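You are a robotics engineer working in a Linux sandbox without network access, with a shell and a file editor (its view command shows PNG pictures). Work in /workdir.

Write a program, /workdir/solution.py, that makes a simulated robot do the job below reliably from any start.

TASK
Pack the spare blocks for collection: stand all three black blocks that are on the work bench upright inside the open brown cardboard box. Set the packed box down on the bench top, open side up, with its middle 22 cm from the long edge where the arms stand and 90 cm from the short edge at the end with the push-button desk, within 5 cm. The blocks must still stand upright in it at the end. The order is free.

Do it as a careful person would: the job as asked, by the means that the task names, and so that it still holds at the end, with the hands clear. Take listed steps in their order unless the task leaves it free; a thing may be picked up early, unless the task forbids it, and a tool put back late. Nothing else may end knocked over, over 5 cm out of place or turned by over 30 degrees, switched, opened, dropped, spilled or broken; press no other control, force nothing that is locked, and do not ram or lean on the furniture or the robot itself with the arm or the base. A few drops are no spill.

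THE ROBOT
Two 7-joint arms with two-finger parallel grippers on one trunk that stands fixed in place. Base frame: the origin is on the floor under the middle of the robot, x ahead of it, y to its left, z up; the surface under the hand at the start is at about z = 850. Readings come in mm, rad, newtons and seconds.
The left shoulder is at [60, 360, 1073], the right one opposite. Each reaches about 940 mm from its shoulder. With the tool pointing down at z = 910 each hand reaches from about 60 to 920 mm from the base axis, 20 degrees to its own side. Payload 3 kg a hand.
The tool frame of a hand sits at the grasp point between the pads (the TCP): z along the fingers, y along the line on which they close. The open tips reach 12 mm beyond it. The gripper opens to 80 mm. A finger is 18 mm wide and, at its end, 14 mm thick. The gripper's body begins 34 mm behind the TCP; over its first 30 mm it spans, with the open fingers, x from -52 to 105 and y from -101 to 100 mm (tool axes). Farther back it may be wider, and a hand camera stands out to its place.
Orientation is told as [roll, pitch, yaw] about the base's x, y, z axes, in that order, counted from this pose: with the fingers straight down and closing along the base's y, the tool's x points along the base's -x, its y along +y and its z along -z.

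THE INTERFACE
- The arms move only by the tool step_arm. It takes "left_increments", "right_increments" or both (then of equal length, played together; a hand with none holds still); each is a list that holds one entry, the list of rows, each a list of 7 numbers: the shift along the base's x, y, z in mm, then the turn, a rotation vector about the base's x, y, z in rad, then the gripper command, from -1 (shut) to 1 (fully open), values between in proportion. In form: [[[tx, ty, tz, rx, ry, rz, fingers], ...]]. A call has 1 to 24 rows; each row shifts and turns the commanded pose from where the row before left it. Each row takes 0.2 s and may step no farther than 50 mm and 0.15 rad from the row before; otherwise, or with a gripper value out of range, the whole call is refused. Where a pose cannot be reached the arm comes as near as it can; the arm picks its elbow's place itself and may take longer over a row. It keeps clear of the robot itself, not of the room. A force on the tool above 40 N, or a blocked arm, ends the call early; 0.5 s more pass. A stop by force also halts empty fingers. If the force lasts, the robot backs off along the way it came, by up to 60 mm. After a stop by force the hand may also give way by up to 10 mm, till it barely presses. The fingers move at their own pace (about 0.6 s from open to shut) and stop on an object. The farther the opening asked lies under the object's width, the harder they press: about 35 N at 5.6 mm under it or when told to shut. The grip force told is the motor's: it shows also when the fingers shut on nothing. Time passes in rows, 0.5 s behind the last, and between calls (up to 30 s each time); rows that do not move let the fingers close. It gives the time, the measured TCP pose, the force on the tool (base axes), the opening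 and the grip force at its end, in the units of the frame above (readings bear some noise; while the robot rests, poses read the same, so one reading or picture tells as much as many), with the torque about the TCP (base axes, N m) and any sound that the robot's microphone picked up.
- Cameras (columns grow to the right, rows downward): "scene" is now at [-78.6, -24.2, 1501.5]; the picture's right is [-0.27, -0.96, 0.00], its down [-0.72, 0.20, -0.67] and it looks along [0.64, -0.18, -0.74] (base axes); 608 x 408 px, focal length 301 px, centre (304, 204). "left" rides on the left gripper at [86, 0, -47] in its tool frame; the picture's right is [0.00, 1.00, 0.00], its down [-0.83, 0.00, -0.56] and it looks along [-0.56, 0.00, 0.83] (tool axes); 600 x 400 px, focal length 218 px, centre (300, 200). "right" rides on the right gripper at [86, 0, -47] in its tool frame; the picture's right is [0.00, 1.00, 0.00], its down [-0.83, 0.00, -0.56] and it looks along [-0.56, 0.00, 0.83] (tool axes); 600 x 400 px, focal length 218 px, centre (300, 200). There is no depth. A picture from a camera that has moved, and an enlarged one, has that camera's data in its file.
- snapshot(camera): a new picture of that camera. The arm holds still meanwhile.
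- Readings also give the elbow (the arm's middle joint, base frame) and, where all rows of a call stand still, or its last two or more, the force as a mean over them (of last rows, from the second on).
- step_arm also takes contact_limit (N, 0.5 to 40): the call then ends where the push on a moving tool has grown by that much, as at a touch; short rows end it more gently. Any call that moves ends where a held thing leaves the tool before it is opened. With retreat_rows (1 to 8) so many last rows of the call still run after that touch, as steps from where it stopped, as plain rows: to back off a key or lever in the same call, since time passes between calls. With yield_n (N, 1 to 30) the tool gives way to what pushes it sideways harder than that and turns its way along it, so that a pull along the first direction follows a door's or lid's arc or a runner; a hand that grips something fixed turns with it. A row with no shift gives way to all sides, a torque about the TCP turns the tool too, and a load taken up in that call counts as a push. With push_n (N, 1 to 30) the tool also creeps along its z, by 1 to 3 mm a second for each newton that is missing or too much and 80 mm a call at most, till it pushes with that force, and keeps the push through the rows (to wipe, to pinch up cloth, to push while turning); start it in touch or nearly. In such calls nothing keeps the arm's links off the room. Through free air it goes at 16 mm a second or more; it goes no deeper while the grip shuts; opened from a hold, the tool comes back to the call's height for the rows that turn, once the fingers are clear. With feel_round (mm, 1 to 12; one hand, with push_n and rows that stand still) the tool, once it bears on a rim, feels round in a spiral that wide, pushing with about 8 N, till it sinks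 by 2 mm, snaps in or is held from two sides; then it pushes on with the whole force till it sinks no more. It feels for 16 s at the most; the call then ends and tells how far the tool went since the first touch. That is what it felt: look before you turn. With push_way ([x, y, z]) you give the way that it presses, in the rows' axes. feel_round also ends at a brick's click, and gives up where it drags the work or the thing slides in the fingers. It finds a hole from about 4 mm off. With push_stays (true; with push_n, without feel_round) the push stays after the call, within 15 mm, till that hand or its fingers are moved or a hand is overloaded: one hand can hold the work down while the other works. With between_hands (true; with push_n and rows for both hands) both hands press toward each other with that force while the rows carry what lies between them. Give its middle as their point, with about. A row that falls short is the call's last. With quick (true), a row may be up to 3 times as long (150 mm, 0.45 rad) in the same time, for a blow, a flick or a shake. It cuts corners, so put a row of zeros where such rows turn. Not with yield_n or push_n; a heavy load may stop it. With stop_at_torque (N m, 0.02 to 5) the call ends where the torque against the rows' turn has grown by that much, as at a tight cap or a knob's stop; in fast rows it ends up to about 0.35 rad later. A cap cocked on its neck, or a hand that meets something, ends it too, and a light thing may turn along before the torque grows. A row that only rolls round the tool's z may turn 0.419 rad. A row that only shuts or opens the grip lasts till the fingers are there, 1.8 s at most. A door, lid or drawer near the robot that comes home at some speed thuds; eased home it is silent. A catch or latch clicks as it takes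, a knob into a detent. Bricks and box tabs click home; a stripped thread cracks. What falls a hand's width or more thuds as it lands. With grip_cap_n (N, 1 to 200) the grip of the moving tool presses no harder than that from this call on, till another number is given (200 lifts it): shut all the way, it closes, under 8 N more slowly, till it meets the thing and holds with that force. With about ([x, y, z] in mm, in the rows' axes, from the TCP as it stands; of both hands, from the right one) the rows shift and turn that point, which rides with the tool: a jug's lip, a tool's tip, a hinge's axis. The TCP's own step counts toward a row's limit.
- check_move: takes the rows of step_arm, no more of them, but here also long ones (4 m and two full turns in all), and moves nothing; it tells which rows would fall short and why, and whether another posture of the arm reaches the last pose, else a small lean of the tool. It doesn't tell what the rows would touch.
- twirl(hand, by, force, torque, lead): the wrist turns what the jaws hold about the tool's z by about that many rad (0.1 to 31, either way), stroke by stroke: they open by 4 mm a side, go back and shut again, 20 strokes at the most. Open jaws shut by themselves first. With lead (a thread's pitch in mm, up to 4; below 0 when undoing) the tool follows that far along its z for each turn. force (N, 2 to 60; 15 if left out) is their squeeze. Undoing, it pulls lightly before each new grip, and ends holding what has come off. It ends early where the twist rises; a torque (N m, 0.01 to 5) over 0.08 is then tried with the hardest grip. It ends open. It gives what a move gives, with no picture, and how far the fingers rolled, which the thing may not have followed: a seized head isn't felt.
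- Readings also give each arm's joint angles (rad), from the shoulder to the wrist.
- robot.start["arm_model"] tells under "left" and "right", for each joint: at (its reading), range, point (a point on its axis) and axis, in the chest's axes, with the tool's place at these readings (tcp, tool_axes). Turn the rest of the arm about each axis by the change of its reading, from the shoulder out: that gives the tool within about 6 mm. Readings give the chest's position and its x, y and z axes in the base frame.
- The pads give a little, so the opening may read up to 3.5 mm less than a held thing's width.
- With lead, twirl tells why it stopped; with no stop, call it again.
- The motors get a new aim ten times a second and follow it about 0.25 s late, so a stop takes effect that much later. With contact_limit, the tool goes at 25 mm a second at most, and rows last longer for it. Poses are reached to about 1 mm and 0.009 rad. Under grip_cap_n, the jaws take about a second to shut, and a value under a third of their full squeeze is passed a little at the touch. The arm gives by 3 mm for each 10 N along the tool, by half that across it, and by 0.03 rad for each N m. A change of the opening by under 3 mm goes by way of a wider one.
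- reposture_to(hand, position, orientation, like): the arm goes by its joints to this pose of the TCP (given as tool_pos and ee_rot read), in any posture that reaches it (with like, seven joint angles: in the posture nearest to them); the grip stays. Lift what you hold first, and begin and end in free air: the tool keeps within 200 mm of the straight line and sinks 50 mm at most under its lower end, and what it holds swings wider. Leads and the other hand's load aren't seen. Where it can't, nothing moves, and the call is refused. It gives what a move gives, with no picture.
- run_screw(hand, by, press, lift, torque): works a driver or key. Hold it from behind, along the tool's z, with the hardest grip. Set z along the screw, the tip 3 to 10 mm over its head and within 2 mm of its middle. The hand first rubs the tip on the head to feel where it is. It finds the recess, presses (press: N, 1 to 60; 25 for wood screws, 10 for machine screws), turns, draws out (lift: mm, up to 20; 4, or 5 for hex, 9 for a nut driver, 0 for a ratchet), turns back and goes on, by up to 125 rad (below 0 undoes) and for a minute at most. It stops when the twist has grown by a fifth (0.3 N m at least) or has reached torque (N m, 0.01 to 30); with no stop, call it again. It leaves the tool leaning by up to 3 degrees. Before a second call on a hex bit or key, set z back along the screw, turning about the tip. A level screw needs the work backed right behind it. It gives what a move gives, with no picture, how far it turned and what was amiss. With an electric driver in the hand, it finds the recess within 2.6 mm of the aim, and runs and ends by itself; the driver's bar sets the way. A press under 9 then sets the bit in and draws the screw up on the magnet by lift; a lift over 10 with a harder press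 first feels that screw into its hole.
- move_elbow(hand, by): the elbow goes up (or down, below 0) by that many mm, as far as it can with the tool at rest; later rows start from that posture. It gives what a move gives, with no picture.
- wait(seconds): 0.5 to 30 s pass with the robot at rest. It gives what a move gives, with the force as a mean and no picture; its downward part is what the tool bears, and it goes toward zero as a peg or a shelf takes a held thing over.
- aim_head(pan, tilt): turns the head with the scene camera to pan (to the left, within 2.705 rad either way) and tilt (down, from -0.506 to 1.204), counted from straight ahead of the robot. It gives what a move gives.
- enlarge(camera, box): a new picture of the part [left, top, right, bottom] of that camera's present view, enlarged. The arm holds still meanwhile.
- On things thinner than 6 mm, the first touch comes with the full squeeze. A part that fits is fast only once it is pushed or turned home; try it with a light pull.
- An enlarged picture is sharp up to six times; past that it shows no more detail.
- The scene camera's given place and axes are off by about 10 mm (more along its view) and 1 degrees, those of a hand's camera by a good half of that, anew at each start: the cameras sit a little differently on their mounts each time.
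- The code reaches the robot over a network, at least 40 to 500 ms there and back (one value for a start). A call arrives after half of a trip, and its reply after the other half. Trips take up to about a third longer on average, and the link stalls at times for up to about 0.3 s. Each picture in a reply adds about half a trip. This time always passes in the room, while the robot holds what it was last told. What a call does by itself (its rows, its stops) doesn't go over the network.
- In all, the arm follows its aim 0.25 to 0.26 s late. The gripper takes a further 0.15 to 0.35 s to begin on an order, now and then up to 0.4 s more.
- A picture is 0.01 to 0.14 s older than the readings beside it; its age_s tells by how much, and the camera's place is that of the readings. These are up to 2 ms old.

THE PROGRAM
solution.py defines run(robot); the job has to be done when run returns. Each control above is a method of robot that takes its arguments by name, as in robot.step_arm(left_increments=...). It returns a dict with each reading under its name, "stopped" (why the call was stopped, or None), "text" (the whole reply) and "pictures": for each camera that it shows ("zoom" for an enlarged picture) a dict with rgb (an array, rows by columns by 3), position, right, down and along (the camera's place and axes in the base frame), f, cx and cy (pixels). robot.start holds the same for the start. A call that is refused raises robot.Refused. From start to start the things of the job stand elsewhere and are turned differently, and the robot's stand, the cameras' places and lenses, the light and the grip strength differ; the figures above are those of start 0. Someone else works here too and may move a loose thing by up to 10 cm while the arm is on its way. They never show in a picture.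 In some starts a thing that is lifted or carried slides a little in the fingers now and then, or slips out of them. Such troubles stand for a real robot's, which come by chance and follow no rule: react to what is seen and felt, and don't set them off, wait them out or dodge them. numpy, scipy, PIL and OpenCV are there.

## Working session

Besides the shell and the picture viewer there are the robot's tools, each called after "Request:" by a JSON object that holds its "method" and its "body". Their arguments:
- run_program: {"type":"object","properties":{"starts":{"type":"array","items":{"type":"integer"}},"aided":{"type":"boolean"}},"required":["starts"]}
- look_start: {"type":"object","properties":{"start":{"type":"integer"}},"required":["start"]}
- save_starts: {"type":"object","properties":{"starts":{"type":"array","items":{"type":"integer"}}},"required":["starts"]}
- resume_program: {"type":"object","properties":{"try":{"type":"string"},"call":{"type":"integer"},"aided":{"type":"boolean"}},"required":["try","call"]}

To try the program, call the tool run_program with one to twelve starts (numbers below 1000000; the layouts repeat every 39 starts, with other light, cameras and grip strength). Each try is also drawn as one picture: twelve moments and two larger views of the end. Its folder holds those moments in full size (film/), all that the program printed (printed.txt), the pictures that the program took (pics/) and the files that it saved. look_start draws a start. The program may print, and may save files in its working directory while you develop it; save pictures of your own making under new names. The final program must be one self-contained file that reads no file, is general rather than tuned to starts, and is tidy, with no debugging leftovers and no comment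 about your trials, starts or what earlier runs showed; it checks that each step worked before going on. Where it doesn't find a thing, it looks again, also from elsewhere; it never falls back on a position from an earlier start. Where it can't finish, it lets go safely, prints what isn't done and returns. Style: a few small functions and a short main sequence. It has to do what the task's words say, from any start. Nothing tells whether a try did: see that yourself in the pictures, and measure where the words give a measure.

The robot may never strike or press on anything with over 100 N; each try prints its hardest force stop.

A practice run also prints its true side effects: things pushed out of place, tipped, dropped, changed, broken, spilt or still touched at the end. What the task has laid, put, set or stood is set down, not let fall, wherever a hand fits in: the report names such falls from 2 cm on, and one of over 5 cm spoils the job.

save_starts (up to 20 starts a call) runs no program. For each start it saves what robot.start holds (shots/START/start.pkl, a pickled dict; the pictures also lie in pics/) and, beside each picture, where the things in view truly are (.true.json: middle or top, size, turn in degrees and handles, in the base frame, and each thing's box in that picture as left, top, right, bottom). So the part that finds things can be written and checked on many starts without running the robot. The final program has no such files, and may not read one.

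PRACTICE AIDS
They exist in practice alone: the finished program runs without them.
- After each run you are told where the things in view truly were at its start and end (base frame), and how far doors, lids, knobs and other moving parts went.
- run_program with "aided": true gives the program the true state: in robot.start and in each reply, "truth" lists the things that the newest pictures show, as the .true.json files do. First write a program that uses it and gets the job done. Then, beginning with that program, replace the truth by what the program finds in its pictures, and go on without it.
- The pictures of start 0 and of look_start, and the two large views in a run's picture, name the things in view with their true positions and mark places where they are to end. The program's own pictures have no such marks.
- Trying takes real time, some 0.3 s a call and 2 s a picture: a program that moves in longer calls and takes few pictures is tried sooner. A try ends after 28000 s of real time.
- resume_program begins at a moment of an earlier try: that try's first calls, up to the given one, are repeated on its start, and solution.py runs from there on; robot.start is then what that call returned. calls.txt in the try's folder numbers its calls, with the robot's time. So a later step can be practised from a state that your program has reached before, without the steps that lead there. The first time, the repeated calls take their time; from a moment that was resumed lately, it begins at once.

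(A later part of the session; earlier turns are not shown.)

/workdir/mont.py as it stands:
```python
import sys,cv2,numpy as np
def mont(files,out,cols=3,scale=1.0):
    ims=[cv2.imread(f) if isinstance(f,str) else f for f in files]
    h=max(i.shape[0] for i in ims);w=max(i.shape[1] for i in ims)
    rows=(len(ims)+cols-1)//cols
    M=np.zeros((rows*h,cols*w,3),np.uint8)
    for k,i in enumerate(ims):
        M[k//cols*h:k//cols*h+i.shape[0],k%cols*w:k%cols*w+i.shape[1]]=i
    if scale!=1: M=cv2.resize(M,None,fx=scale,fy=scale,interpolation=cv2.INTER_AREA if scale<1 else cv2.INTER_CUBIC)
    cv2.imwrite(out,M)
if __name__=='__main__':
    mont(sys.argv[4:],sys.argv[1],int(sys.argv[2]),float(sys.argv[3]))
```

```bash
cd /workdir && sed -n 660,1000p core.py; cat tail.py; cat lg.sh; cat ed.py
```

```text
def raising(block):
    """Ways to stand a lying block up where it is, by swinging the hand through a quarter turn."""
    rise, turn = (7, QUARTER) if block.kind == 'flat' else (20, 0)
    target = Thing('upright', block.x, block.y, block.yaw + turn)
    for hand in SIDE:
        yield (Grip(hand, 27, block.extent[2] / 2 + rise, 0, QUARTER / 2),
               Grip(hand, -rise, 75, -turn, -QUARTER / 2), target)


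def packing(scene, block, stood):
    box = scene.box
    return shifting(block, [Thing('upright', *box.at(*slot), box.yaw + turn, BOX_FLOOR)
                            for slot in SLOTS if slot not in stood for turn in (QUARTER, -QUARTER)])


def parking(scene, block):
    """Ways to move a block to a free spot; a lying one is laid with its top end away from the box."""
    if block.kind == 'upright':
        return shifting(block, [Thing('upright', *spot, yaw) for spot in scene.free_spots(block, 130)
                                for yaw in (0, np.pi)])
    return shifting(block, [Thing(block.kind, *spot, np.sign(spot[1] - scene.box.y) * np.pi / 3)
                            for spot in scene.free_spots(block, 230)])


def route(scene, block, start, end, margin):
    """The lowest path on which the hand and the block pass everything."""
    load = (block.place(lattice(*zip(block.extent * [-1, -1, 0], block.extent))) - start[:3]) @ tool_axes(start)
    points = np.vstack([hand_points(40), load])
    for lift in (20, 40, 125, 190):
        first, last = at_height(start, start[2] + lift), at_height(end, end[2] + lift)
        # The back of the bench holds other things, so a low load comes forward before it goes sideways.
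        bend = np.r_[last[0], first[1:]] if lift < 100 and last[0] < first[0] - 30 else (first + last) / 2
        poses = np.vstack([np.linspace(first, bend, 10), np.linspace(bend, last, 14)])
        needed = min(margin, *[0.8 * scene.clearance(from_tool(pose, points), block) for pose in (first, last)])
        if all(scene.clearance(from_tool(pose, points), block) > needed for pose in poses):
            break
    return [first, bend, last]


def plan(bot, scene, block, ways, shuffle):
    """The easiest of the ways that is clear and in reach, with its path; None if there is none."""
    def effort(grip):
        pose = grip.on(block)
        room = scene.clearance(from_tool(pose, hand_points(OPEN)), block)
        if room < 3:
            return np.inf
        return (strain(grip.hand, pose) + 600 * abs(grip.pitch) + 8 * grip.width(block) + 3 * abs(grip.ahead)
                + 60 * max(14 - room, 0) + shuffle * np.random.rand())

    efforts, ranked = {}, []
    for grip, last_grip, target in ways:
        if grip not in efforts:
            efforts[grip] = effort(grip), grip.on(block)
        cost, start = efforts[grip]
        if cost < np.inf:
            end = last_grip.on(target)
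            cost += strain(grip.hand, end) + np.linalg.norm((end - start) * [1, 1, 0, 0, 0, 100])
            ranked.append((cost, grip, start, end, target))
    refused = []
    for cost, grip, start, end, target in sorted(ranked, key=lambda way: way[0]):
        if cost == np.inf or refused.count(grip) > 2:
            continue
        points = np.vstack([from_tool(end, hand_points(min(grip.width(block) + 10, OPEN))), target.outline() + [0, 0, 9]])
        if scene.clearance(points, block) > 4:
            path = route(scene, block, start, end, 15)
            if bot.can_reach(grip.hand, [at_height(start, TRAVEL), start, *path, end, at_height(end, TRAVEL)]):
                return grip, path, end, target
            refused.append(grip)
    return None


def drag_plan(bot, scene, block):
    """Where a fingertip can press on a hemmed-in block and slide it to where it has more room."""
    if block.boxed:
        slides = [(200 * (1 - part), part * (scene.box.xy - block.xy)) for part in (1, 0.6, 0.3)]
    else:
        slides = []
        for length, angle in itertools.product((50, 100), np.arange(12) * np.pi / 6):
            slide = spin(angle) @ [length, 0]
            ahead = block.x + slide[0] - scene.corner[0]
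            room = min(ahead, 180, *[thing.gap(block.xy + slide) for thing in [scene.box] + scene.others(block)])
            if slide[0] < 1 or ahead < 230:
                slides.append((-3 * room, slide))
        slides = sorted(slides, key=lambda pair: pair[0])[:4]
    presses = []
    for hand, (u, v, _), eighth, pitch, finger in itertools.product(
            SIDE, corners((-1, 0, 1), (-1, 0, 1), (0,)) * (block.extent - 9), range(8), (0, -0.3, -0.5), (0, 47, -47)):
        yaw, opening = scene.box.yaw + eighth * np.pi / 4, OPEN if finger else 0
        start = hand_pose(hand, block.at(u, v) + spin(yaw) @ [0, finger], block.foot + block.extent[2] + 13, yaw, pitch)
        room = scene.clearance(from_tool(start, hand_points(opening)), block)
        cost = strain(hand, start) / 4 + np.hypot(u, v) + 100 * abs(pitch) + abs(finger) + 15 * max(10 - room, 0)
        if room > 3 and cost < np.inf:
            presses += [(cost + price, hand, opening, start, np.r_[slide, 0, 0, 0, 0]) for price, slide in slides]
    for _, hand, opening, start, slide in sorted(presses, key=lambda press: press[0]):
        if (scene.clearance(from_tool(start + slide, hand_points(opening)), block) > 3 and bot.can_reach(
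                hand, [at_height(start, TRAVEL), start, start + slide, at_height(start + slide, TRAVEL)])):
            return hand, opening, start, slide
    return None


# ---------------------------------------------------------------- actions

def take(bot, scene, block, grip):
    """Go down to the block, looking again on the way, and grip it."""
    hand, others = grip.hand, scene.others(block)
    bot.go_above({hand: grip.on(block)})
    for z in (1050, block.foot + block.extent[2] + 32):
        pose = at_height(grip.on(block), z)
        if bot.feel({hand: pose}) if z < 1050 else bot.move({hand: [pose]}):
            raise Setback('the hand met something')
        layers = without(block_layers([bot.look(hand)], scene.box, block.boxed), others)
        seen = fit(layers, block, inertia=1)
        if match(layers, seen) < 0.2 or np.linalg.norm(seen.xy - block.xy) > 20:
            raise Setback('the block has been moved')
        block = seen
    bot.move({hand: [at_height(grip.on(block), z)]}, step=10)
    if bot.feel({hand: grip.on(block)}):
        raise Setback('the hand met something')
    bot.grip(hand, grip.width(block))


def lower(bot, hand, pose, boxed):
    """Lower the held block by feel; True if it came to rest at the height of the pose."""
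    slow = max(pose[2] + 25, ABOVE_RIM if boxed else 0)
    if bot.aim[hand][2] > slow:
        bot.move({hand: [at_height(pose, slow)]}, step=35)
    return bot.feel({hand: at_height(pose, pose[2] - 10)}, force=4) and bot.pose(hand)[2] < pose[2] + 22


def box_offset(bot, hand, box):
    """How far the box stands from where it was seen before."""
    return fit(box_layers([bot.look(hand)]), box, inertia=3).xy - box.xy


def transfer(bot, scene, block, grip, path, end, target):
    """Carry a block to its target, or back to where it was if it cannot be set down there."""
    hand = grip.hand
    take(bot, scene, block, grip)
    start = bot.aim[hand]
    path = [at_height(start, path[0][2])] + path[1:]
    bot.move({hand: path}, step=40)
    offset = box_offset(bot, hand, scene.box) if target.boxed and not block.boxed else np.zeros(2)
    if np.linalg.norm(offset) > 12 or not lower(bot, hand, end, target.boxed):
        bot.move({hand: path[::-1]}, step=40)
        lower(bot, hand, start, block.boxed)
        bot.let_go([hand])
        raise Setback('the place for the block was not free')
    bot.let_go([hand])


def drag(bot, block, hand, opening, start, slide):
    """Press on a block with the fingertips and slide it along."""
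    bot.go_above({hand: start})
    bot.jaws({hand: opening})
    touched = bot.feel({hand: at_height(start, block.foot + 35)})
    if not touched or bot.aim[hand][2] > block.foot + 135:
        raise Setback('the fingers did not land on the block')
    for shift in (0, slide):
        bot.play({hand: [bot.aim[hand] + shift]}, step=6, push_n=8, push_way=[0, 0, -1])
    bot.let_go([hand])


def carry_box(bot, way, empty):
    """Carry the box along the way: by one long wall if it is empty, else by both short walls."""
    def poses(holds, box, z):
        return {hand: hand_pose(hand, box.at(u, v), z, box.yaw + turn) for hand, u, v, turn in holds}

    def effort(holds):
        return max(strain(*item) for box in way for item in poses(holds, box, 1040).items())

    options = [[('left', 157, 0, -QUARTER), ('right', -157, 0, -QUARTER)]]
    if empty:
        options = [[(hand, u, v, turn)] for hand, u, v, turn in itertools.product(SIDE, (0,), (117, -117), (0, np.pi))]
    holds = min(options, key=effort)
    hands = [hold[0] for hold in holds]
    bot.go_above(poses(holds, way[0], TRAVEL))
    seen = fit(box_layers([bot.look(hand) for hand in hands]), way[0], inertia=3)
    if np.linalg.norm(seen.xy - way[0].xy) > 20:
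        raise Setback('the box has been moved')
    if bot.feel(poses(holds, way[0], 985)):
        raise Setback('a hand met the box')
    for hand in hands:
        bot.grip(hand, 14)
    steps = [poses(holds, box, 1012 if empty else 1000) for box in way]
    bot.move({hand: [steps[0][hand]] for hand in hands}, step=8)
    bot.move({hand: [step[hand] for step in steps[1:]] for hand in hands}, step=20)
    bot.feel(poses(holds, way[-1], 978))
    bot.let_go(hands)


# ---------------------------------------------------------------- the job

def wishes(scene, stood):
    """The moves of blocks that would bring the job on, most useful first: (block, ways)."""
    way = scene.packing_way()
    inside = [block for block in scene.blocks if block.boxed]
    fallen = [block for block in inside if scene.slot_of(block) not in stood]
    outside = [block for block in scene.blocks if not block.boxed]
    stray = [block for block in outside if not scene.in_the_open(block.xy, way)]
    if fallen:
        yield from ((block, packing(scene, block, stood)) for block in fallen if block.kind == 'upright')
        yield from ((block, parking(scene, block)) for block in fallen)
        yield from ((block, parking(scene, block)) for block in inside if block not in fallen)
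    elif len(way) > 1:
        yield from ((block, parking(scene, block)) for block in stray)
    elif outside:
        lying = [block for block in outside if block.kind != 'upright']
        yield from ((block, raising(block)) for block in lying if block not in stray)
        yield from ((block, parking(scene, block)) for block in lying or stray)
        if not lying and not stray:
            yield from ((block, packing(scene, block, stood)) for block in outside)
            yield from ((block, packing(scene, block, stood - {scene.slot_of(block)}))
                        for block in inside if scene.askew(block) > 10)


def move_a_block(bot, scene, stood, misses):
    """Make the first wished move that can be made, else drag a block free; False if none is wished."""
    wished = []
    for block, ways in wishes(scene, stood):
        wished.append(block)
        move = plan(bot, scene, block, ways, 300 * misses) if misses % 3 < 2 else None
        if move:
            stood.discard(scene.slot_of(block))
            transfer(bot, scene, block, *move)
            stood.update({scene.slot_of(move[-1])} - {None})
            return True
    for block in wished:
        press = drag_plan(bot, scene, block)
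        if press:
            drag(bot, block, *press)
            return True
    if wished:
        raise Setback('no hand can get at a block')
    return False


def pack_and_deliver(bot):
    """Look and act until the packed box stands at its place; return the number of blocks in it."""
    goal = bot.corner + FROM_CORNER
    stood, delivered, misses = set(), False, 0
    for _ in range(60):
        try:
            scene = survey(bot)
            stood &= {scene.slot_of(block) for block in scene.blocks}
            packed = len(stood) == len(scene.blocks) > 0
            if packed and delivered and np.linalg.norm(scene.box.xy - goal) < 20:
                return len(stood)
            delivered = False
            if packed:
                carry_box(bot, scene.box_way(goal), empty=False)
                delivered = True
            elif not scene.blocks:
                raise Lost('no block was found')
            elif not move_a_block(bot, scene, stood, misses):
                carry_box(bot, scene.packing_way(), empty=not any(block.boxed for block in scene.blocks))
            misses = 0
        except Setback as setback:
            print(f'Looking again: {setback}.')
            bot.withdraw()
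            misses += not isinstance(setback, Slip)
            if misses > 8:
                break
    raise Lost('the blocks are not all packed, or the box is not at its place')


def run(robot):
    bot = Bot(robot)
    try:
        calibrate(bot)
        count = pack_and_deliver(bot)
        print('Done.' if count == 3 else f'Not done: only {count} of the three blocks were found and packed.')
    except (Lost, robot.Refused) as reason:
        bot.withdraw()
        print(f'Not done: {reason}.')


# ================================================================ practice harness
import pickle, time
np.set_printoptions(suppress=True, precision=1, linewidth=200)
Thing.__repr__ = lambda s: f'<{s.kind} {s.x:.0f} {s.y:.0f} {np.degrees(s.yaw):.0f}{" in" if s.boxed else ""}>'
Grip.__repr__ = lambda s: f'[{s.hand} a{s.ahead} h{s.height:.0f} t{np.degrees(s.turn):.0f} p{s.pitch:.2f}]'
LIMIT = 16
DEV = dict(log=[], truth=[], bot=None)
_picture = Bot.picture
def picture(self, hand):
    r = self.robot.snapshot(camera=hand); p = r['pictures'][hand]; DEV['truth'] = r.get('truth', []); DEV['bot'] = self
    if 'truth' in r:
        DEV['log'].append(dict(cam=hand, pic=dict(p, rgb=cv2.imencode('.png', p['rgb'])[1]), truth=r['truth'], pose=self.pose(hand), width=self.width(hand), t=self.state['time_s'], tag=DEV.get('tag')))
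    return p
Bot.picture = picture
def traced(name, show):
    f = globals()[name]
    def g(*a, **k):
        old = DEV.get('tag'); DEV['tag'] = name
        show(*a, **k)
        try: return f(*a, **k)
        finally: DEV['tag'] = old
    globals()[name] = g
def now(): return f"{DEV['bot'].state['time_s']:.0f}s #{len(DEV['log'])}"
_survey = survey
def survey(bot):
    DEV['n'] = DEV.get('n', 0) + 1
    if DEV['n'] > LIMIT: raise Lost('practice limit')
    DEV['tag'] = 'survey'; n = len(DEV['log']); t0 = time.process_time(); scene = _survey(bot); T = {}
    for l in DEV['log'][n:]:
        for t in l['truth']:
            if t['name'] == 'black block' and not any(k != 'box' and np.linalg.norm(np.subtract(k, t['centre'])) < 10 for k in T): T[tuple(t['centre'])] = t
            if t['name'] == 'open cardboard box': T.setdefault('box', t)
            if t['name'] == 'ship carton': T['box'] = dict(t, centre=t['top'])
    out = []
    if 'box' in T:
        t = T.pop('box'); out.append(f"box {scene.box.xy - t['centre'][:2]} {np.degrees(wrap(scene.box.yaw - np.radians(t['yaw']), np.pi)):.1f}")
    for t in T.values():
        b = min(scene.blocks, key=lambda b: np.linalg.norm(b.xy - t['centre'][:2]), default=None)
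        h = t['foot_top_z'][1] - t['foot_top_z'][0]
        kind = 'upright' if t['tilt'] < 4 else 'flat' if abs(t['tilt'] - 90) < 4 and h < 42 else 'on edge' if abs(t['tilt'] - 90) < 4 and abs(h - 72) < 4 else 'ODD'
        if b is None or np.linalg.norm(b.xy - t['centre'][:2]) > 8 or kind != b.kind or abs(b.foot - t['foot_top_z'][0]) > 3:
            out.append(f"WRONG {kind} {t['centre']} yaw {t['yaw']} tilt {t['tilt']} z {t['foot_top_z']}")
        else: out.append(f"{b.xy - t['centre'][:2]} {np.degrees(wrap(b.yaw - np.radians(t['yaw']), QUARTER)):.0f}")
    print(now(), 'SURVEY', scene.box, scene.blocks, '|', '; '.join(out), f'cpu {time.process_time() - t0:.1f}')
    return scene
traced('transfer', lambda bot, scene, block, grip, path, end, target: print(now(), '  MOVE', block, grip, '->', target, 'lift', round(path[-1][2] - end[2])))
traced('drag', lambda bot, block, hand, opening, start, slide: print(now(), '  DRAG', block, hand, opening, start, slide[:2]))
traced('carry_box', lambda bot, way, empty: print(now(), '  BOX', way[0], way[-1], empty))
traced('take', lambda *a: None)
traced('box_offset', lambda *a: None)
_withdraw = Bot.withdraw
def withdraw(self):
    print(now(), '  at', [(self.pose(h), self.width(h)) for h in SIDE if self.pose(h)[2] < 1200], (self.state['stopped'] or '')[:90]); _withdraw(self)
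Bot.withdraw = withdraw
_calibrate = calibrate
def calibrate(bot):
    DEV['tag'] = 'cal'; _calibrate(bot)
    be = [t for l in DEV['log'] for t in l['truth'] if t['name'] == 'work bench']
    print(now(), 'CAL', [(np.degrees(c.turn).round(2).tolist(), c.shift) for c in bot.cameras.values()], bot.corner, 'goal error', be and bot.corner + FROM_CORNER - np.array(be[0]['top'][:2]) + 200)
_run = run
def run(robot):
    try: _run(robot)
    finally:
        b = DEV['bot']; print(now(), 'END cpu', round(time.process_time())); print(' ' * 3000 + '.')
        if DEV['log']: pickle.dump(dict(log=DEV['log'], cameras={h: vars(c) for h, c in b.cameras.items()}, corner=b.corner), open('log.pkl', 'wb'))
#!/bin/bash
for r in "$@"; do echo == $r; grep -v '^ *\.$' runs/$r/printed.txt | sed -e 's/stopped in row \([0-9]*\) (\([a-z]*\) hand): /r\1 /; s/; the commanded.*//; s/array//g; s/  */ /g; s/cpu [0-9.]*$//' | awk '/SURVEY/ && !/WRONG/ {sub(/\|.*/,"")} {print}' | cut -c1-${W:-230}; done
class F:
    def __init__(s,name): s.name=name; s.s=open(name).read()
    def rep(s,a,b):
        assert s.s.count(a)==1,(s.s.count(a),a); s.s=s.s.replace(a,b)
    def between(s,a,b,new):
        assert s.s.count(a)==1,(s.s.count(a),a)
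        i=s.s.index(a); j=s.s.index(b,i); s.s=s.s[:i]+new+s.s[j:]
    def save(s): open(s.name,'w').write(s.s)
```

```bash
cd /workdir && cat rep.py bench.py; ls runs; ls runs/017* runs/016* runs/015*; cat exp_slide.py | head -60
```

```text
import pickle, cv2, numpy as np, time, glob
import core
from core import *
from mont import mont
np.set_printoptions(suppress=True, precision=1, linewidth=200)
Thing.__repr__ = lambda s: f'<{s.kind} {s.x:.0f} {s.y:.0f} {np.degrees(s.yaw):.0f}{" in" if s.boxed else ""}>'
def load(run):
    f=glob.glob(f'runs/{run}/**/log.pkl',recursive=True)[0]
    D=pickle.load(open(f,'rb'))
    if 'cameras' in D: D['cams']={h:Camera(**c) for h,c in D['cameras'].items()}
    else:
        M=pickle.load(open('rot.pkl','rb')); D['cams']={}
        for h in SIDE:
            L=[l for l in D['log'] if l['cam']==h and l['tag']=='cal']
            c=Camera(D['white'][h],np.radians(M[run,h][:3])); c.shift=mount_shift([pic(l) for l in L],L[-1]['pose'],c); D['cams'][h]=c
    return D
def surveys(D):
    G=[];cur=[]
    for i,l in enumerate(D['log']):
        if l['tag']=='survey':
            if abs(l['pose'][0]-330)<3 and l['cam']=='left' and cur: G.append(cur); cur=[]
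            cur.append(i)
    return G+[cur]
def as_thing(t):
    h = t['foot_top_z'][1] - t['foot_top_z'][0]
    kind = 'upright' if t['tilt'] < 4 else 'flat' if abs(t['tilt'] - 90) < 4 and h < 42 else 'on edge' if abs(t['tilt'] - 90) < 4 and abs(h - 72) < 4 else None
    if kind is None or t['foot_top_z'][0]>860: return None
    return Thing(kind,*t['centre'][:2],np.radians(t['yaw']+(90 if kind=='flat' else 0)),856 if t['foot_top_z'][0]>853 else 850)
def pic(l): return dict(l['pic'],rgb=cv2.imdecode(l['pic']['rgb'],1))
def view(D,i):
    l=D['log'][i]; return View(pic(l),D['cams'][l['cam']]).discount(D['corner'],l['pose'],l['width'])
def truth(D,idx):
    T={}
    for i in idx:
        for t in D['log'][i]['truth']:
            if t['name']=='black block' and not any(k != 'box' and np.linalg.norm(np.subtract(k, t['centre'])) < 10 for k in T): T[tuple(t['centre'])]=t
            if t['name']=='open cardboard box': T.setdefault('box',t)
            if t['name']=='ship carton': T['box']=dict(t,centre=t['top'])
    box=T.pop('box',None)
    if box: box=Thing('box',*box['centre'][:2],np.radians(box['yaw']))
    return box,list(T.values())
def draw(D,i,things=(),mask=None):
    v=view(D,i); im=pic(D['log'][i])['rgb'][:,:,::-1].copy()
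    if mask is not None:
        m=getattr(v,mask) if isinstance(mask,str) else mask
        im=np.dstack([((np.clip(m,-1,1)+1)*127).astype(np.uint8)]*3).copy()
    for t in things:
        h=cv2.convexHull(np.round(16*v.project(t.outline())).astype(np.int32))
        cv2.polylines(im,[h],True,(0,0,255) if t.kind!='box' else (0,200,0),1,cv2.LINE_AA,4)
    cv2.putText(im,f"{i} {D['log'][i]['cam']} {D['log'][i]['tag']}",(5,15),0,0.5,(255,0,0),1)
    return im
import sys
from rep import *
from multiprocessing import Pool
def one(a):
    run,n=a; D=load(run); out=[]
    for g in surveys(D)[:n]:
        m=5 if 'cameras' in D else 4
        idx=g[:m]; V=[view(D,i) for i in idx]; box,T=truth(D,g); B=[as_thing(t) for t in T]
        if box is None or len(idx)<m: continue
        t0=time.process_time()
        rough=find_box(V[:2],D['corner']); bx=find_box(V[2:],D['corner'])
        if not bx or not rough: out.append(f'{run} {g[0]} NOBOX {rough} {bx}'); continue
        F=find_blocks(V,bx,D['corner'])
        errs=[]
        for b,t in zip(B,T):
            if b is None: errs.append(f"ODD {t['centre']} {t['tilt']} -> {min(F,key=lambda f:np.linalg.norm(f.xy-t['centre'][:2]),default=None)}"); continue
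            f=min(F,key=lambda f:np.linalg.norm(f.xy-b.xy),default=replace(b,x=0))
            bad=f.kind!=b.kind or np.linalg.norm(f.xy-b.xy)>9
            errs.append(f"{'BAD '+str(b)+str(f) if bad else ''}{b.kind[0]}{'i' if b.boxed else ''}{f.xy-b.xy} {np.degrees(wrap(f.yaw-b.yaw,np.pi)):.0f} m{match(block_layers(V,bx,b.boxed),f):.2f}")
        out.append(f"{run} {g[0]} rough {np.linalg.norm(rough.xy-box.xy):.0f} {match(box_layers(V[:2]),rough):.2f} box {bx.xy-box.xy} {np.degrees(wrap(bx.yaw-box.yaw,np.pi)):.1f} {match(box_layers(V[2:]),bx):.2f} | {'; '.join(errs)} n{len(F)} {time.process_time()-t0:.1f}s")
    return out
if __name__=='__main__':
    cv2.setNumThreads(0)
    for o in Pool(2).imap(one,[(r,int(sys.argv[1])) for r in sys.argv[2:]]): print('\n'.join(o),flush=True)
003_start0
004_start0
004_start24
005_start1
005_start25
006_start1
007_start1
007_start2
007_start25
007_start3
007_start4
007_start5
008_start1
008_start3
008_start4
009_start2
010_start2
011_start2
012_start0
012_start2
013_start0
013_start2
013_start5
014_start0
014_start2
014_start5
015_start1
015_start23
015_start25
015_start3
015_start4
016_start1
017_start1
018_start1
018_start3
runs/015_start1:
calls.txt
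film
film.png
log.pkl
pics
printed.txt
solution.py

runs/015_start23:
calls.txt
film
film.png
log.pkl
pics
printed.txt
solution.py

runs/015_start25:
calls.txt
film
film.png
log.pkl
pics
printed.txt
solution.py

runs/015_start3:
calls.txt
film
film.png
log.pkl
pics
printed.txt
solution.py

runs/015_start4:
calls.txt
film
film.png
log.pkl
pics
printed.txt
solution.py

runs/016_start1:
calls.txt
film
film.png
pics
printed.txt
solution.py

runs/017_start1:
calls.txt
film
film.png
pics
printed.txt
solution.py


# ================================================================ experiment
np.set_printoptions(suppress=True, precision=1, linewidth=200)
import pickle
def run(robot):
    bot = Bot(robot); LOG=[]
    def blocks(hand):
        r = robot.snapshot(camera=hand); p=r['pictures'][hand]
        LOG.append(dict(cam=hand, pic=dict(p, rgb=cv2.imencode('.png', p['rgb'])[1]), truth=r['truth'], pose=bot.pose(hand), width=bot.width(hand), t=bot.state['time_s'], tag='x'))
        return [t for t in r['truth'] if t['name'] == 'black block']
    bot.spread(330, 0, 240, 1250, 0)
    T = {tuple(t['centre']): t for h in SIDE for t in blocks(h)}
    T = list(T.values())
    n = 0
    for t in T:
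      hand = 'left' if t['centre'][1] > 0 else 'right'
      bot.go_above({hand: hand_pose(hand, t['centre'], 1080)})
      while t['tilt'] < 3 and n < 36:
        n += 1
        depth = 29
        yaw = np.radians(t['yaw']); yaw = wrist_middle(hand, t['centre']) + wrap(yaw - wrist_middle(hand, t['centre']), np.pi)
        p = hand_pose(hand, t['centre'], 946 - depth, yaw)
        bot.drift({hand: [at_height(p, 990)]}); bot.drift({hand: [p]}, step=20)
        try:
            bot.grip(hand, 36); out = f"{bot.state['time_s']:.0f}s F{bot.state[hand + '_finger_force']} w{bot.width(hand)}"
            for k, path in enumerate(([at_height(p, p[2] + 50)], [p + [0, 0, 50, 0, 0, 0.8], p + [0, 0, 50, 0, 0, 0]])):
                bot.move({hand: path}, step=40)
                t = min(blocks(hand), key=lambda u: np.linalg.norm(np.subtract(u['centre'], p[:3])))
                out += f" | {(t['centre'] - bot.pose(hand)[:3]) @ tool_axes(bot.pose(hand)) - [0, 0, 48 - depth]} tilt {t['tilt']} w{bot.width(hand)} fz {bot.state[hand + '_force'][2]}"
            bot.feel({hand: at_height(p, p[2] - 8)}, force=4); out += f" | touch {bot.pose(hand)[2] - p[2]:.1f}"
        except Setback as e:
            out += f' SLIP {e} {bot.pose(hand) - p} ' + (bot.state['stopped'] or '')[:20]
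        bot.holding = []; bot.jaws({hand: 60}); bot.drift({hand: [at_height(bot.aim[hand], 1000)]}); bot.jaws({hand: 80})
        t = min(blocks(hand), key=lambda u: np.linalg.norm(np.subtract(u['centre'], p[:3])))
        print(out, '| then', np.array(t['centre'])[:2] - p[:2], t['tilt'])
      bot.drift({hand: [at_height(bot.aim[hand], 1100)]})
    pickle.dump(dict(log=LOG), open('log.pkl', 'wb'))
    print(' ' * 3000 + '.')
```

View /workdir/start0/pics/000_scene.png

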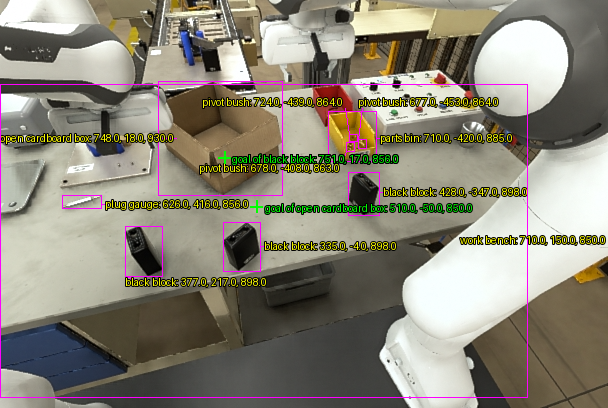

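```bash
cd /workdir && ./lg.sh 015_start3 015_start4 015_start1; OMP_NUM_THREADS=1 timeout 550 python bench.py 20 015_start3 015_start4 | cut -c1-260
```

```text
== 015_start3
10s #8 CAL [([-0.35, 0.3, -0.3], ([ 4.6, -4.9, 3. ])), ([-0.02, 0.46, -0.65], ([1.8, 3.8, 1.9]))] [ 296. -946.] goal error [6. 4.]
28s #13 SURVEY <box 795 7 77> [<upright 557 -40 -4>, <upright 326 247 104>, <upright 400 41 38>] 
28s #13 MOVE <upright 557 -40 -4> [right a0 h74 t0 p0.00] -> <upright 506 -356 0> lift 20
67s #20 SURVEY <box 796 7 77> [<upright 326 247 104>, <upright 501 -356 178>, <upright 399 42 39>] 
67s #20 MOVE <upright 326 247 104> [left a0 h74 t180 p0.00] -> <upright 476 304 180> lift 20
108s #27 SURVEY <box 796 7 77> [<upright 472 305 0>, <upright 500 -356 -1>, <upright 399 41 40>] 
108s #27 MOVE <upright 399 41 40> [left a0 h74 t180 p0.00] -> <upright 506 454 180> lift 125
154s #34 SURVEY <box 796 7 77> [<upright 472 306 1>, <upright 500 -355 -1>, <upright 506 459 6>] 
154s #34 BOX <box 796 7 77> <box 580 -46 90> True
192s #40 SURVEY <box 583 -46 90> [<upright 504 -355 1>, <upright 475 305 2>, <upright 505 459 3>] 
192s #40 MOVE <upright 504 -355 1> [right a0 h74 t0 p0.00] -> <upright 627 -82 0 in> lift 190
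237s #48 SURVEY <box 583 -46 90> [<upright 475 305 2>, <upright 506 459 2>, <upright 630 -83 181 in>] 
237s #48 MOVE <upright 475 305 2> [left a0 h74 t0 p0.00] -> <upright 627 -10 0 in> lift 190
282s #56 SURVEY <box 583 -46 90> [<upright 504 459 4>, <upright 632 -81 178 in>, <upright 631 -7 1 in>] 
282s #56 MOVE <upright 504 459 4> [left a0 h74 t0 p0.00] -> <upright 539 -47 180 in> lift 190
Looking again: the load slipped.
308s #58 at [(([ 524.8, 167.6, 1119.6, -0. , 0. , -1.8]), 0.0)] r21 the held thing left the tool
323s #63 SURVEY <box 582 -46 90> [<upright 630 -81 178 in>, <flat 486 211 227>, <upright 630 -7 4 in>] 
323s #63 MOVE <flat 486 211 227> [left a22 h22 t180 p0.00] -> <flat 506 364 60> lift 20
370s #70 SURVEY <box 583 -46 90> [<flat 506 366 61>, <upright 630 -82 1 in>, <upright 629 -7 2 in>] 
370s #70 MOVE <flat 506 366 61> [left a27 h25 t0 p0.79] -> <upright 506 366 151> lift 40
Looking again: the load slipped.
395s #72 at [(([511.9, 376.6, 932.2, -0. , 0.3, 1.1]), 0.1)] r7 the held thing left the tool
411s #77 SURVEY <box 583 -46 90> [<upright 630 -82 179 in>, <flat 505 366 60>, <upright 629 -7 2 in>] 
411s #77 MOVE <flat 505 366 60> [left a27 h25 t0 p0.79] -> <upright 505 366 150> lift 40
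Looking again: the load slipped.
437s #79 at [(([502. , 362.8, 962.3, -0. , -0.7, 1. ]), 0.0)] r15 the held thing left the tool
452s #84 SURVEY <box 583 -46 90> [<flat 508 371 60>, <upright 629 -81 0 in>, <upright 628 -8 182 in>] 
452s #84 MOVE <flat 508 371 60> [left a27 h25 t0 p0.79] -> <upright 508 371 150> lift 40
Looking again: the load slipped.
476s #86 at [(([511.3, 378.6, 943.6, 0. , -0. , 1. ]), 0.2)] r10 the held thing left the tool
492s #91 SURVEY <box 583 -46 90> [<upright 630 -81 180 in>, <upright 630 -7 4 in>, <flat 505 358 163>] | box [ 0.9 -0.3] 0.4; [4.2 0.9] 3; WRONG flat [503.0, 366.0, 868.0] yaw 155.0 tilt 90 z [850.0, 886.0]; [4.3 2.6] 0 
492s #91 MOVE <flat 505 358 163> [left a0 h22 t180 p0.00] -> <flat 506 364 60> lift 20
Looking again: the hand met something.
511s #93 at [(([501.4, 355.5, 898.2, 0. , 0. , -0.4]), 80.1)] r2 the force on the tool changed by as much as was asked; the c
532s #100 SURVEY <box 583 -46 90> [<upright 630 -81 -1 in>, <upright 628 -7 183 in>, <flat 504 364 354>] 
532s #100 MOVE <flat 504 364 354> [left a27 h25 t0 p0.79] -> <upright 504 364 444> lift 40
Looking again: the hand met something.
551s #102 at [(([530.5, 363.9, 894.8, 0. , 0.8, -0.1]), 80.1)] r2 the force on the tool changed by as much as was asked; the c
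565s #107 SURVEY <box 583 -46 90> [<upright 630 -81 -1 in>, <flat 502 364 66>, <upright 630 -7 3 in>] 
565s #107 DRAG <flat 502 364 66> left 0 [502. 363.8 899. 0. 0. -0.8] [ 0. 50.]
603s #112 SURVEY <box 583 -46 90> [<upright 629 -82 178 in>, <flat 504 416 66>, <upright 629 -7 2 in>] 
603s #112 MOVE <flat 504 416 66> [left a27 h25 t0 p0.79] -> <upright 504 416 156> lift 40
Looking again: the load slipped.
629s #114 at [(([501.4, 409.1, 966.6, -0. , -0.8, 1.2]), 0.5)] r15 the held thing left the tool
646s #119 SURVEY <box 583 -46 90> [<upright 498 406 157>, <upright 630 -82 181 in>, <upright 628 -7 4 in>] 
646s #119 MOVE <upright 498 406 157> [left a0 h74 t180 p0.00] -> <upright 539 -47 0 in> lift 190
684s #122 at [(([ 538.6, -42.1, 1081. , 0. , 0. , -3.1]), 79.9)] 
Not done: practice limit.
684s #122 END 
== 015_start4
10s #8 CAL [([-0.09, -0.71, -0.68], ([ 4.9, -6.3, 11. ])), ([0.22, 0.03, 0.75], ([ 0.8, -1.8, 5.3]))] [ 292. -948.] goal error [2. 2.]
27s #13 SURVEY <box 694 -56 116> [<upright 461 -354 175>, <upright 429 -203 151>, <upright 350 9 33>] 
27s #13 MOVE <upright 429 -203 151> [right a0 h74 t180 p0.00] -> <upright 502 -508 180> lift 125
67s #20 SURVEY <box 694 -55 116> [<upright 462 -354 175>, <upright 497 -509 -3>, <upright 350 10 35>] 
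67s #20 MOVE <upright 350 10 35> [left a0 h74 t180 p0.00] -> <upright 502 272 0> lift 20
110s #27 SURVEY <box 694 -55 117> [<upright 462 -354 174>, <upright 503 272 2>, <upright 498 -509 177>] 
110s #27 BOX <box 694 -55 117> <box 580 -48 90> True
148s #33 SURVEY <box 583 -48 90> [<upright 465 -355 175>, <upright 500 -509 179>, <upright 507 271 0>] 
148s #33 MOVE <upright 465 -355 175> [right a0 h74 t180 p0.00] -> <upright 627 -84 180 in> lift 190
Looking again: the load slipped.
169s #35 at [(([ 494.3, -304.5, 1113.8, 0. , 0. , -0. ]), 0.0)] r9 the held thing left the tool
183s #40 SURVEY <box 583 -48 90> [<upright 499 -509 -1>, <upright 507 271 -1>, <on edge 554 -339 45>] 
183s #40 MOVE <on edge 554 -339 45> [right a0 h50 t0 p0.00] -> <on edge 442 -778 -60> lift 125
Looking again: the load slipped.
208s #42 at [(([ 443. , -777.7, 1026.8, 0. , 0. , -1. ]), 0.4)] r19 the held thing left the tool
223s #47 SURVEY <box 583 -48 90> [<upright 506 271 -1>, <upright 499 -509 178>, <on edge 458 -708 314>] 
223s #47 MOVE <on edge 458 -708 314> [right a0 h50 t0 p0.00] -> <on edge 442 -778 -60> lift 20
262s #54 SURVEY <box 583 -48 90> [<upright 500 -509 -1>, <upright 506 271 -0>, <on edge 441 -780 295>] 
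262s #54 MOVE <on edge 441 -780 295> [right a0 h50 t0 p0.00] -> <on edge 442 -778 -60> lift 20
303s #61 SURVEY <box 583 -48 90> [<upright 500 -509 180>, <upright 506 271 -1>, <on edge 440 -781 294>] 
303s #61 MOVE <on edge 440 -781 294> [right a0 h50 t0 p0.00] -> <on edge 442 -778 -60> lift 20
344s #68 SURVEY <box 583 -48 90> [<upright 506 271 1>, <upright 499 -509 179>, <on edge 440 -780 295>] 
344s #68 MOVE <on edge 440 -780 295> [right a0 h50 t0 p0.00] -> <on edge 442 -778 -60> lift 20
384s #75 SURVEY <box 583 -48 90> [<upright 507 271 0>, <upright 500 -509 178>, <on edge 438 -779 293>] 
384s #75 MOVE <on edge 438 -779 293> [right a0 h50 t0 p0.00] -> <on edge 442 -778 -60> lift 20
425s #82 SURVEY <box 584 -48 90> [<upright 499 -509 180>, <upright 507 271 0>, <on edge 440 -776 296>] 
425s #82 MOVE <on edge 440 -776 296> [right a0 h50 t0 p0.00] -> <on edge 442 -778 -60> lift 20
465s #89 SURVEY <box 583 -49 90> [<upright 507 271 -0>, <upright 500 -509 179>, <on edge 441 -780 294>] 
465s #89 MOVE <on edge 441 -780 294> [right a0 h50 t0 p0.00] -> <on edge 442 -778 -60> lift 20
504s #96 SURVEY <box 583 -48 90> [<upright 507 271 0>, <upright 500 -509 179>, <on edge 439 -780 294>] 
504s #96 MOVE <on edge 439 -780 294> [right a0 h50 t0 p0.00] -> <on edge 442 -778 -60> lift 20
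544s #103 SURVEY <box 583 -48 90> [<upright 506 271 0>, <upright 500 -509 181>, <on edge 442 -778 294>] 
544s #103 MOVE <on edge 442 -778 294> [right a0 h50 t0 p0.00] -> <on edge 442 -778 -60> lift 20
583s #110 SURVEY <box 583 -48 90> [<upright 506 271 -1>, <upright 500 -509 181>, <on edge 440 -776 295>] 
583s #110 MOVE <on edge 440 -776 295> [right a0 h50 t0 p0.00] -> <on edge 442 -778 -60> lift 20
622s #117 SURVEY <box 583 -48 90> [<upright 507 271 0>, <upright 499 -509 179>, <on edge 439 -781 293>] 
622s #117 MOVE <on edge 439 -781 293> [right a27 h56 t0 p0.79] -> <upright 439 -781 293> lift 125
657s #119 at [(([ 431.6, -761.4, 1079.3, 0. , -0.8, -1.2]), 80.3)] 
Not done: practice limit.
657s #119 END 
== 015_start1
10s #8 CAL [([0.07, 0.03, -0.37], ([ 0.7, 5.4, -1.8])), ([-0.02, -0.44, -0.26], ([ -5.8, 3.3, -11.7]))] [ 244. -998.] goal error [4. 2.]
27s #13 SURVEY <box 732 -57 59> [<upright 454 -158 -3>, <upright 283 -3 141>, <upright 380 75 -3>] 
27s #13 MOVE <upright 454 -158 -3> [right a0 h74 t0 p0.00] -> <upright 454 -408 0> lift 20
64s #20 SURVEY <box 732 -56 58> [<flat 451 -423 270>, <upright 282 -3 143>, <upright 379 75 -7>] 
64s #20 MOVE <upright 282 -3 143> [left a0 h74 t180 p0.00] -> <upright 424 222 180> lift 125
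104s #27 SURVEY <box 732 -57 59> [<flat 452 -423 271>, <upright 424 221 -0>, <upright 379 76 173>] 
104s #27 MOVE <upright 379 76 173> [left a0 h74 t180 p0.00] -> <upright 454 372 180> lift 125
144s #34 SURVEY <box 732 -57 58> [<upright 423 222 2>, <flat 452 -423 270>, <upright 455 371 186>] 
144s #34 BOX <box 732 -57 58> <box 580 -98 90> True
179s #40 SURVEY <box 579 -91 90> [<flat 453 -422 270>, <upright 424 222 -1>, <upright 458 374 4>] 
179s #40 MOVE <flat 453 -422 270> [right a0 h22 t180 p0.00] -> <flat 454 -498 -60> lift 20
219s #47 SURVEY <box 578 -91 90> [<flat 448 -484 302>, <upright 424 222 -1>, <upright 458 375 4>] 
219s #47 MOVE <flat 448 -484 302> [right a27 h25 t0 p0.79] -> <upright 448 -484 392> lift 40
262s #54 SURVEY <box 578 -91 90> [<upright 447 -486 38>, <upright 423 222 -3>, <upright 458 374 4>] 
262s #54 MOVE <upright 447 -486 38> [right a0 h74 t0 p0.00] -> <upright 623 -126 0 in> lift 190
305s #62 SURVEY <box 579 -91 90> [<upright 423 222 -3>, <upright 458 374 5>, <upright 643 -127 180 in>] | box [ 0.6 -0.1] 0.1; [1. 1.1] 5; [-2.7 1. ] -3; WRONG upright [634.0, -126.0, 904.0] yaw 180.0 tilt 0 z [856.0, 952.0] 
305s #62 MOVE <upright 423 222 -3> [right a0 h74 t180 p0.00] -> <upright 535 -91 0 in> lift 190
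355s #70 SURVEY <box 578 -91 90> [<upright 459 374 2>, <upright 639 -126 180 in>, <upright 532 -92 0 in>] 
355s #70 MOVE <upright 459 374 2> [left a0 h74 t0 p0.00] -> <upright 622 -55 0 in> lift 190
400s #78 SURVEY <box 579 -91 90> [<upright 641 -125 182 in>, <upright 533 -92 180 in>, <upright 627 -58 1 in>] 
400s #78 BOX <box 579 -91 90> <box 464 -98 90> False
434s #85 SURVEY <box 466 -99 90> [<upright 525 -134 180 in>, <upright 511 -67 7 in>, <upright 420 -101 -0 in>] 
Done.
434s #85 END 
015_start3 8 rough 7 0.42 box [1.  1.3] 0.1 0.84 | u[-2.2  2.4] -4 m0.83; u[0.8 0.8] 3 m0.76; u[3.2 0.6] -0 m0.86 n3 4.8s
015_start3 15 rough 7 0.43 box [1.5 0.7] 0.4 0.86 | u[-2.1  1.7] -4 m0.84; u[0.5 1.8] 4 m0.79; u[ 2.6 -0.2] -2 m0.84 n3 4.0s
015_start3 22 rough 7 0.43 box [1.6 0.9] 0.2 0.85 | u[-2.9  1.3] 0 m0.90; u[0.3 1.2] 5 m0.78; u[ 2.  -0.3] -1 m0.83 n3 5.3s
015_start3 29 rough 7 0.43 box [2.2 1. ] 0.2 0.83 | u[-3.   1.7] 1 m0.90; u[0.5 3.1] 6 m0.83; u[2.2 0.7] -1 m0.86 n3 4.5s
015_start3 35 rough 3 0.84 box [ 0.6 -0.3] 0.5 0.94 | u[0.1 0.9] 2 m0.83; u[-1.   2.7] 3 m0.75; u[6.1 0.6] 1 m0.86 n3 4.4s
015_start3 43 rough 4 0.78 box [ 1. -0.] 0.3 0.89 | u[0.1 0.7] 2 m0.83; u[0.4 2.8] 2 m0.73; ui[4.2 1.4] 1 m0.65 n3 4.8s
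015_start3 51 rough 4 0.74 box [ 1.  -0.2] 0.4 0.88 | ui[5.  0.7] 0 m0.55; u[-1.6  3. ] 4 m0.72; ui[5.6 2.7] -2 m0.65 n3 3.9s
015_start3 58 rough 3 0.72 box [ 0.5 -0.3] 0.1 0.87 | ui[4.2 0.9] 3 m0.53; f[ 2.2 -0. ] 0 m0.59; ui[4. 3.] -2 m0.70 n3 4.1s
015_start3 65 rough 2 0.72 box [ 1.1 -0.1] 0.4 0.84 | ui[3.4 0.9] 1 m0.57; f[1.  0.7] 2 m0.66; ui[4.5 2.5] 1 m0.68 n3 3.7s
015_start3 72 rough 3 0.72 box [ 1.2 -0.1] 0.4 0.87 | ui[3.2 1.2] 1 m0.53; f[-0.4  0.1] -0 m0.64; ui[3.7 2.5] -1 m0.70 n3 4.3s
015_start3 79 rough 3 0.73 box [ 0.8 -0.1] 0.5 0.87 | ui[2.  0.2] 1 m0.57; f[0.2 0.4] 2 m0.64; ui[3.  2.8] 0 m0.69 n3 4.4s
015_start3 86 rough 2 0.73 box [ 0.9 -0.3] 0.4 0.89 | ui[4.2 0.9] 3 m0.54; f[ 2.4 -7.9] -82 m0.32; ui[4.3 2.6] 0 m0.73 n3 4.4s
015_start3 93 rough 5 0.74 box [1.  0.1] 0.4 0.87 | ui[3.8 0.5] 1 m0.54; BAD <flat 503 366 245><upright 630 -8 2 in>f[ 126.8 -373.5] -63 m0.00; ui[4.3 3.2] -0 m0.68 n2 3.4s
015_start3 102 rough 3 0.75 box [ 1.  -0.3] 0.5 0.86 | ui[3.7 0.9] 2 m0.50; f[ 1.  -0.2] 1 m0.61; ui[4.5 2.7] -1 m0.67 n3 6.0s
015_start3 107 rough 3 0.73 box [ 0.7 -0.2] 0.4 0.85 | ui[2.5 0.9] 1 m0.54; f[-0.5  1.3] 1 m0.55; ui[3.  2.5] -2 m0.68 n3 5.3s
015_start3 114 rough 4 0.72 box [ 1.1 -0.4] 0.5 0.86 | ui[1.9 0.9] 3 m0.59; u[-1.3  2.3] -0 m0.76; ui[3.9 2.4] 1 m0.73 n3 4.3s
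015_start4 8 rough 4 0.74 box [ 0.9 -1.3] -0.7 0.96 | u[4.  0.4] -1 m0.70; u[ 1.7 -0.8] -3 m0.90; u[-1.7 -0.3] -2 m0.89 n3 5.2s
015_start4 15 rough 5 0.75 box [ 0.8 -0.5] -0.6 0.96 | u[3.9 0.6] 1 m0.75; u[-1.6 -0.7] -3 m0.81; u[-0.9  0.5] -2 m0.86; BAD <upright 504 272 0><upright 350 10 35>u[-154.1 -262.4] 35 m0.75 n3 4.8s
015_start4 28 rough 3 0.90 box [ 1.  -0.2] -0.1 0.96 | u[ 2.7 -0.8] 0 m0.82; u[ 1.  -0.6] -1 m0.82; u[ 1.9 -1. ] -2 m0.90 n3 4.9s
015_start4 35 rough 3 0.89 box [ 0.6 -0.3] 0.0 0.97 | u[ 2.7 -0.9] -1 m0.77; u[-0.  -0.8] -1 m0.81; o[1.4 1.4] -39 m0.66 n3 5.2s
015_start4 42 rough 3 0.89 box [ 0.8 -0.3] -0.1 0.96 | u[ 2.5 -0.6] -1 m0.79; u[-0.1 -1.3] -2 m0.78; o[-2.3 -1.1] -49 m0.24 n3 4.1s
015_start4 49 rough 5 0.89 box [1.3 0.2] 0.0 0.95 | u[ 1.9 -0.7] -0 m0.79; u[ 0.8 -0.7] -1 m0.82; o[-1.1 -1.7] -9 m0.35 n3 4.0s
015_start4 56 rough 4 0.89 box [ 1.1 -0.1] -0.0 0.96 | u[ 2.3 -0.8] -1 m0.78; u[ 0.6 -1.1] 0 m0.78; o[-1.8 -3.3] -10 m0.33 n3 4.5s
015_start4 63 rough 4 0.89 box [ 1.4 -0.2] 0.1 0.96 | u[ 2.3 -0.5] 1 m0.80; u[-0.2 -1.1] -1 m0.76; o[-0.9 -3.4] -9 m0.33 n3 5.3s
015_start4 70 rough 4 0.89 box [ 0.8 -0.2] 0.0 0.96 | u[ 2.5 -0.6] 0 m0.82; u[ 0.6 -1.1] -2 m0.75; o[-2.8 -2.8] -11 m0.28 n3 3.6s
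015_start4 77 rough 5 0.89 box [ 1.6 -0.4] -0.1 0.95 | u[ 2.5 -1.1] 0 m0.81; u[ 0.2 -1.2] -0 m0.83; o[-1.8 -0.4] -9 m0.34 n3 3.3s
015_start4 84 rough 3 0.89 box [ 0.8 -0.6] 0.1 0.96 | u[ 2.7 -1. ] -0 m0.79; u[ 1.4 -1.3] -1 m0.76; o[-0.6 -3. ] -10 m0.28 n3 3.5s
015_start4 91 rough 4 0.89 box [ 0.9 -0.1] 0.1 0.96 | u[ 2.7 -0.7] 0 m0.80; u[ 1.2 -0.7] -1 m0.75; o[-1.7 -2.7] -10 m0.35 n3 3.3s
015_start4 98 rough 4 0.89 box [ 1.  -0.4] 0.1 0.96 | u[ 1.9 -1.1] 0 m0.80; u[ 1.  -1.2] 1 m0.79; o[-2.3 -2.3] -11 m0.31 n3 4.2s
015_start4 105 rough 4 0.89 box [ 1.2 -0.1] 0.0 0.96 | u[ 2.4 -0.9] -1 m0.77; u[ 1.2 -0.9] 1 m0.77; o[-2.5 -1.4] -9 m0.31 n3 5.4s
015_start4 112 rough 4 0.90 box [ 1.1 -0.3] 0.1 0.96 | u[ 2.6 -1. ] 0 m0.79; u[ 0.2 -0.9] -1 m0.77; o[-2.  -2.7] -11 m0.32 n3 4.7s
```

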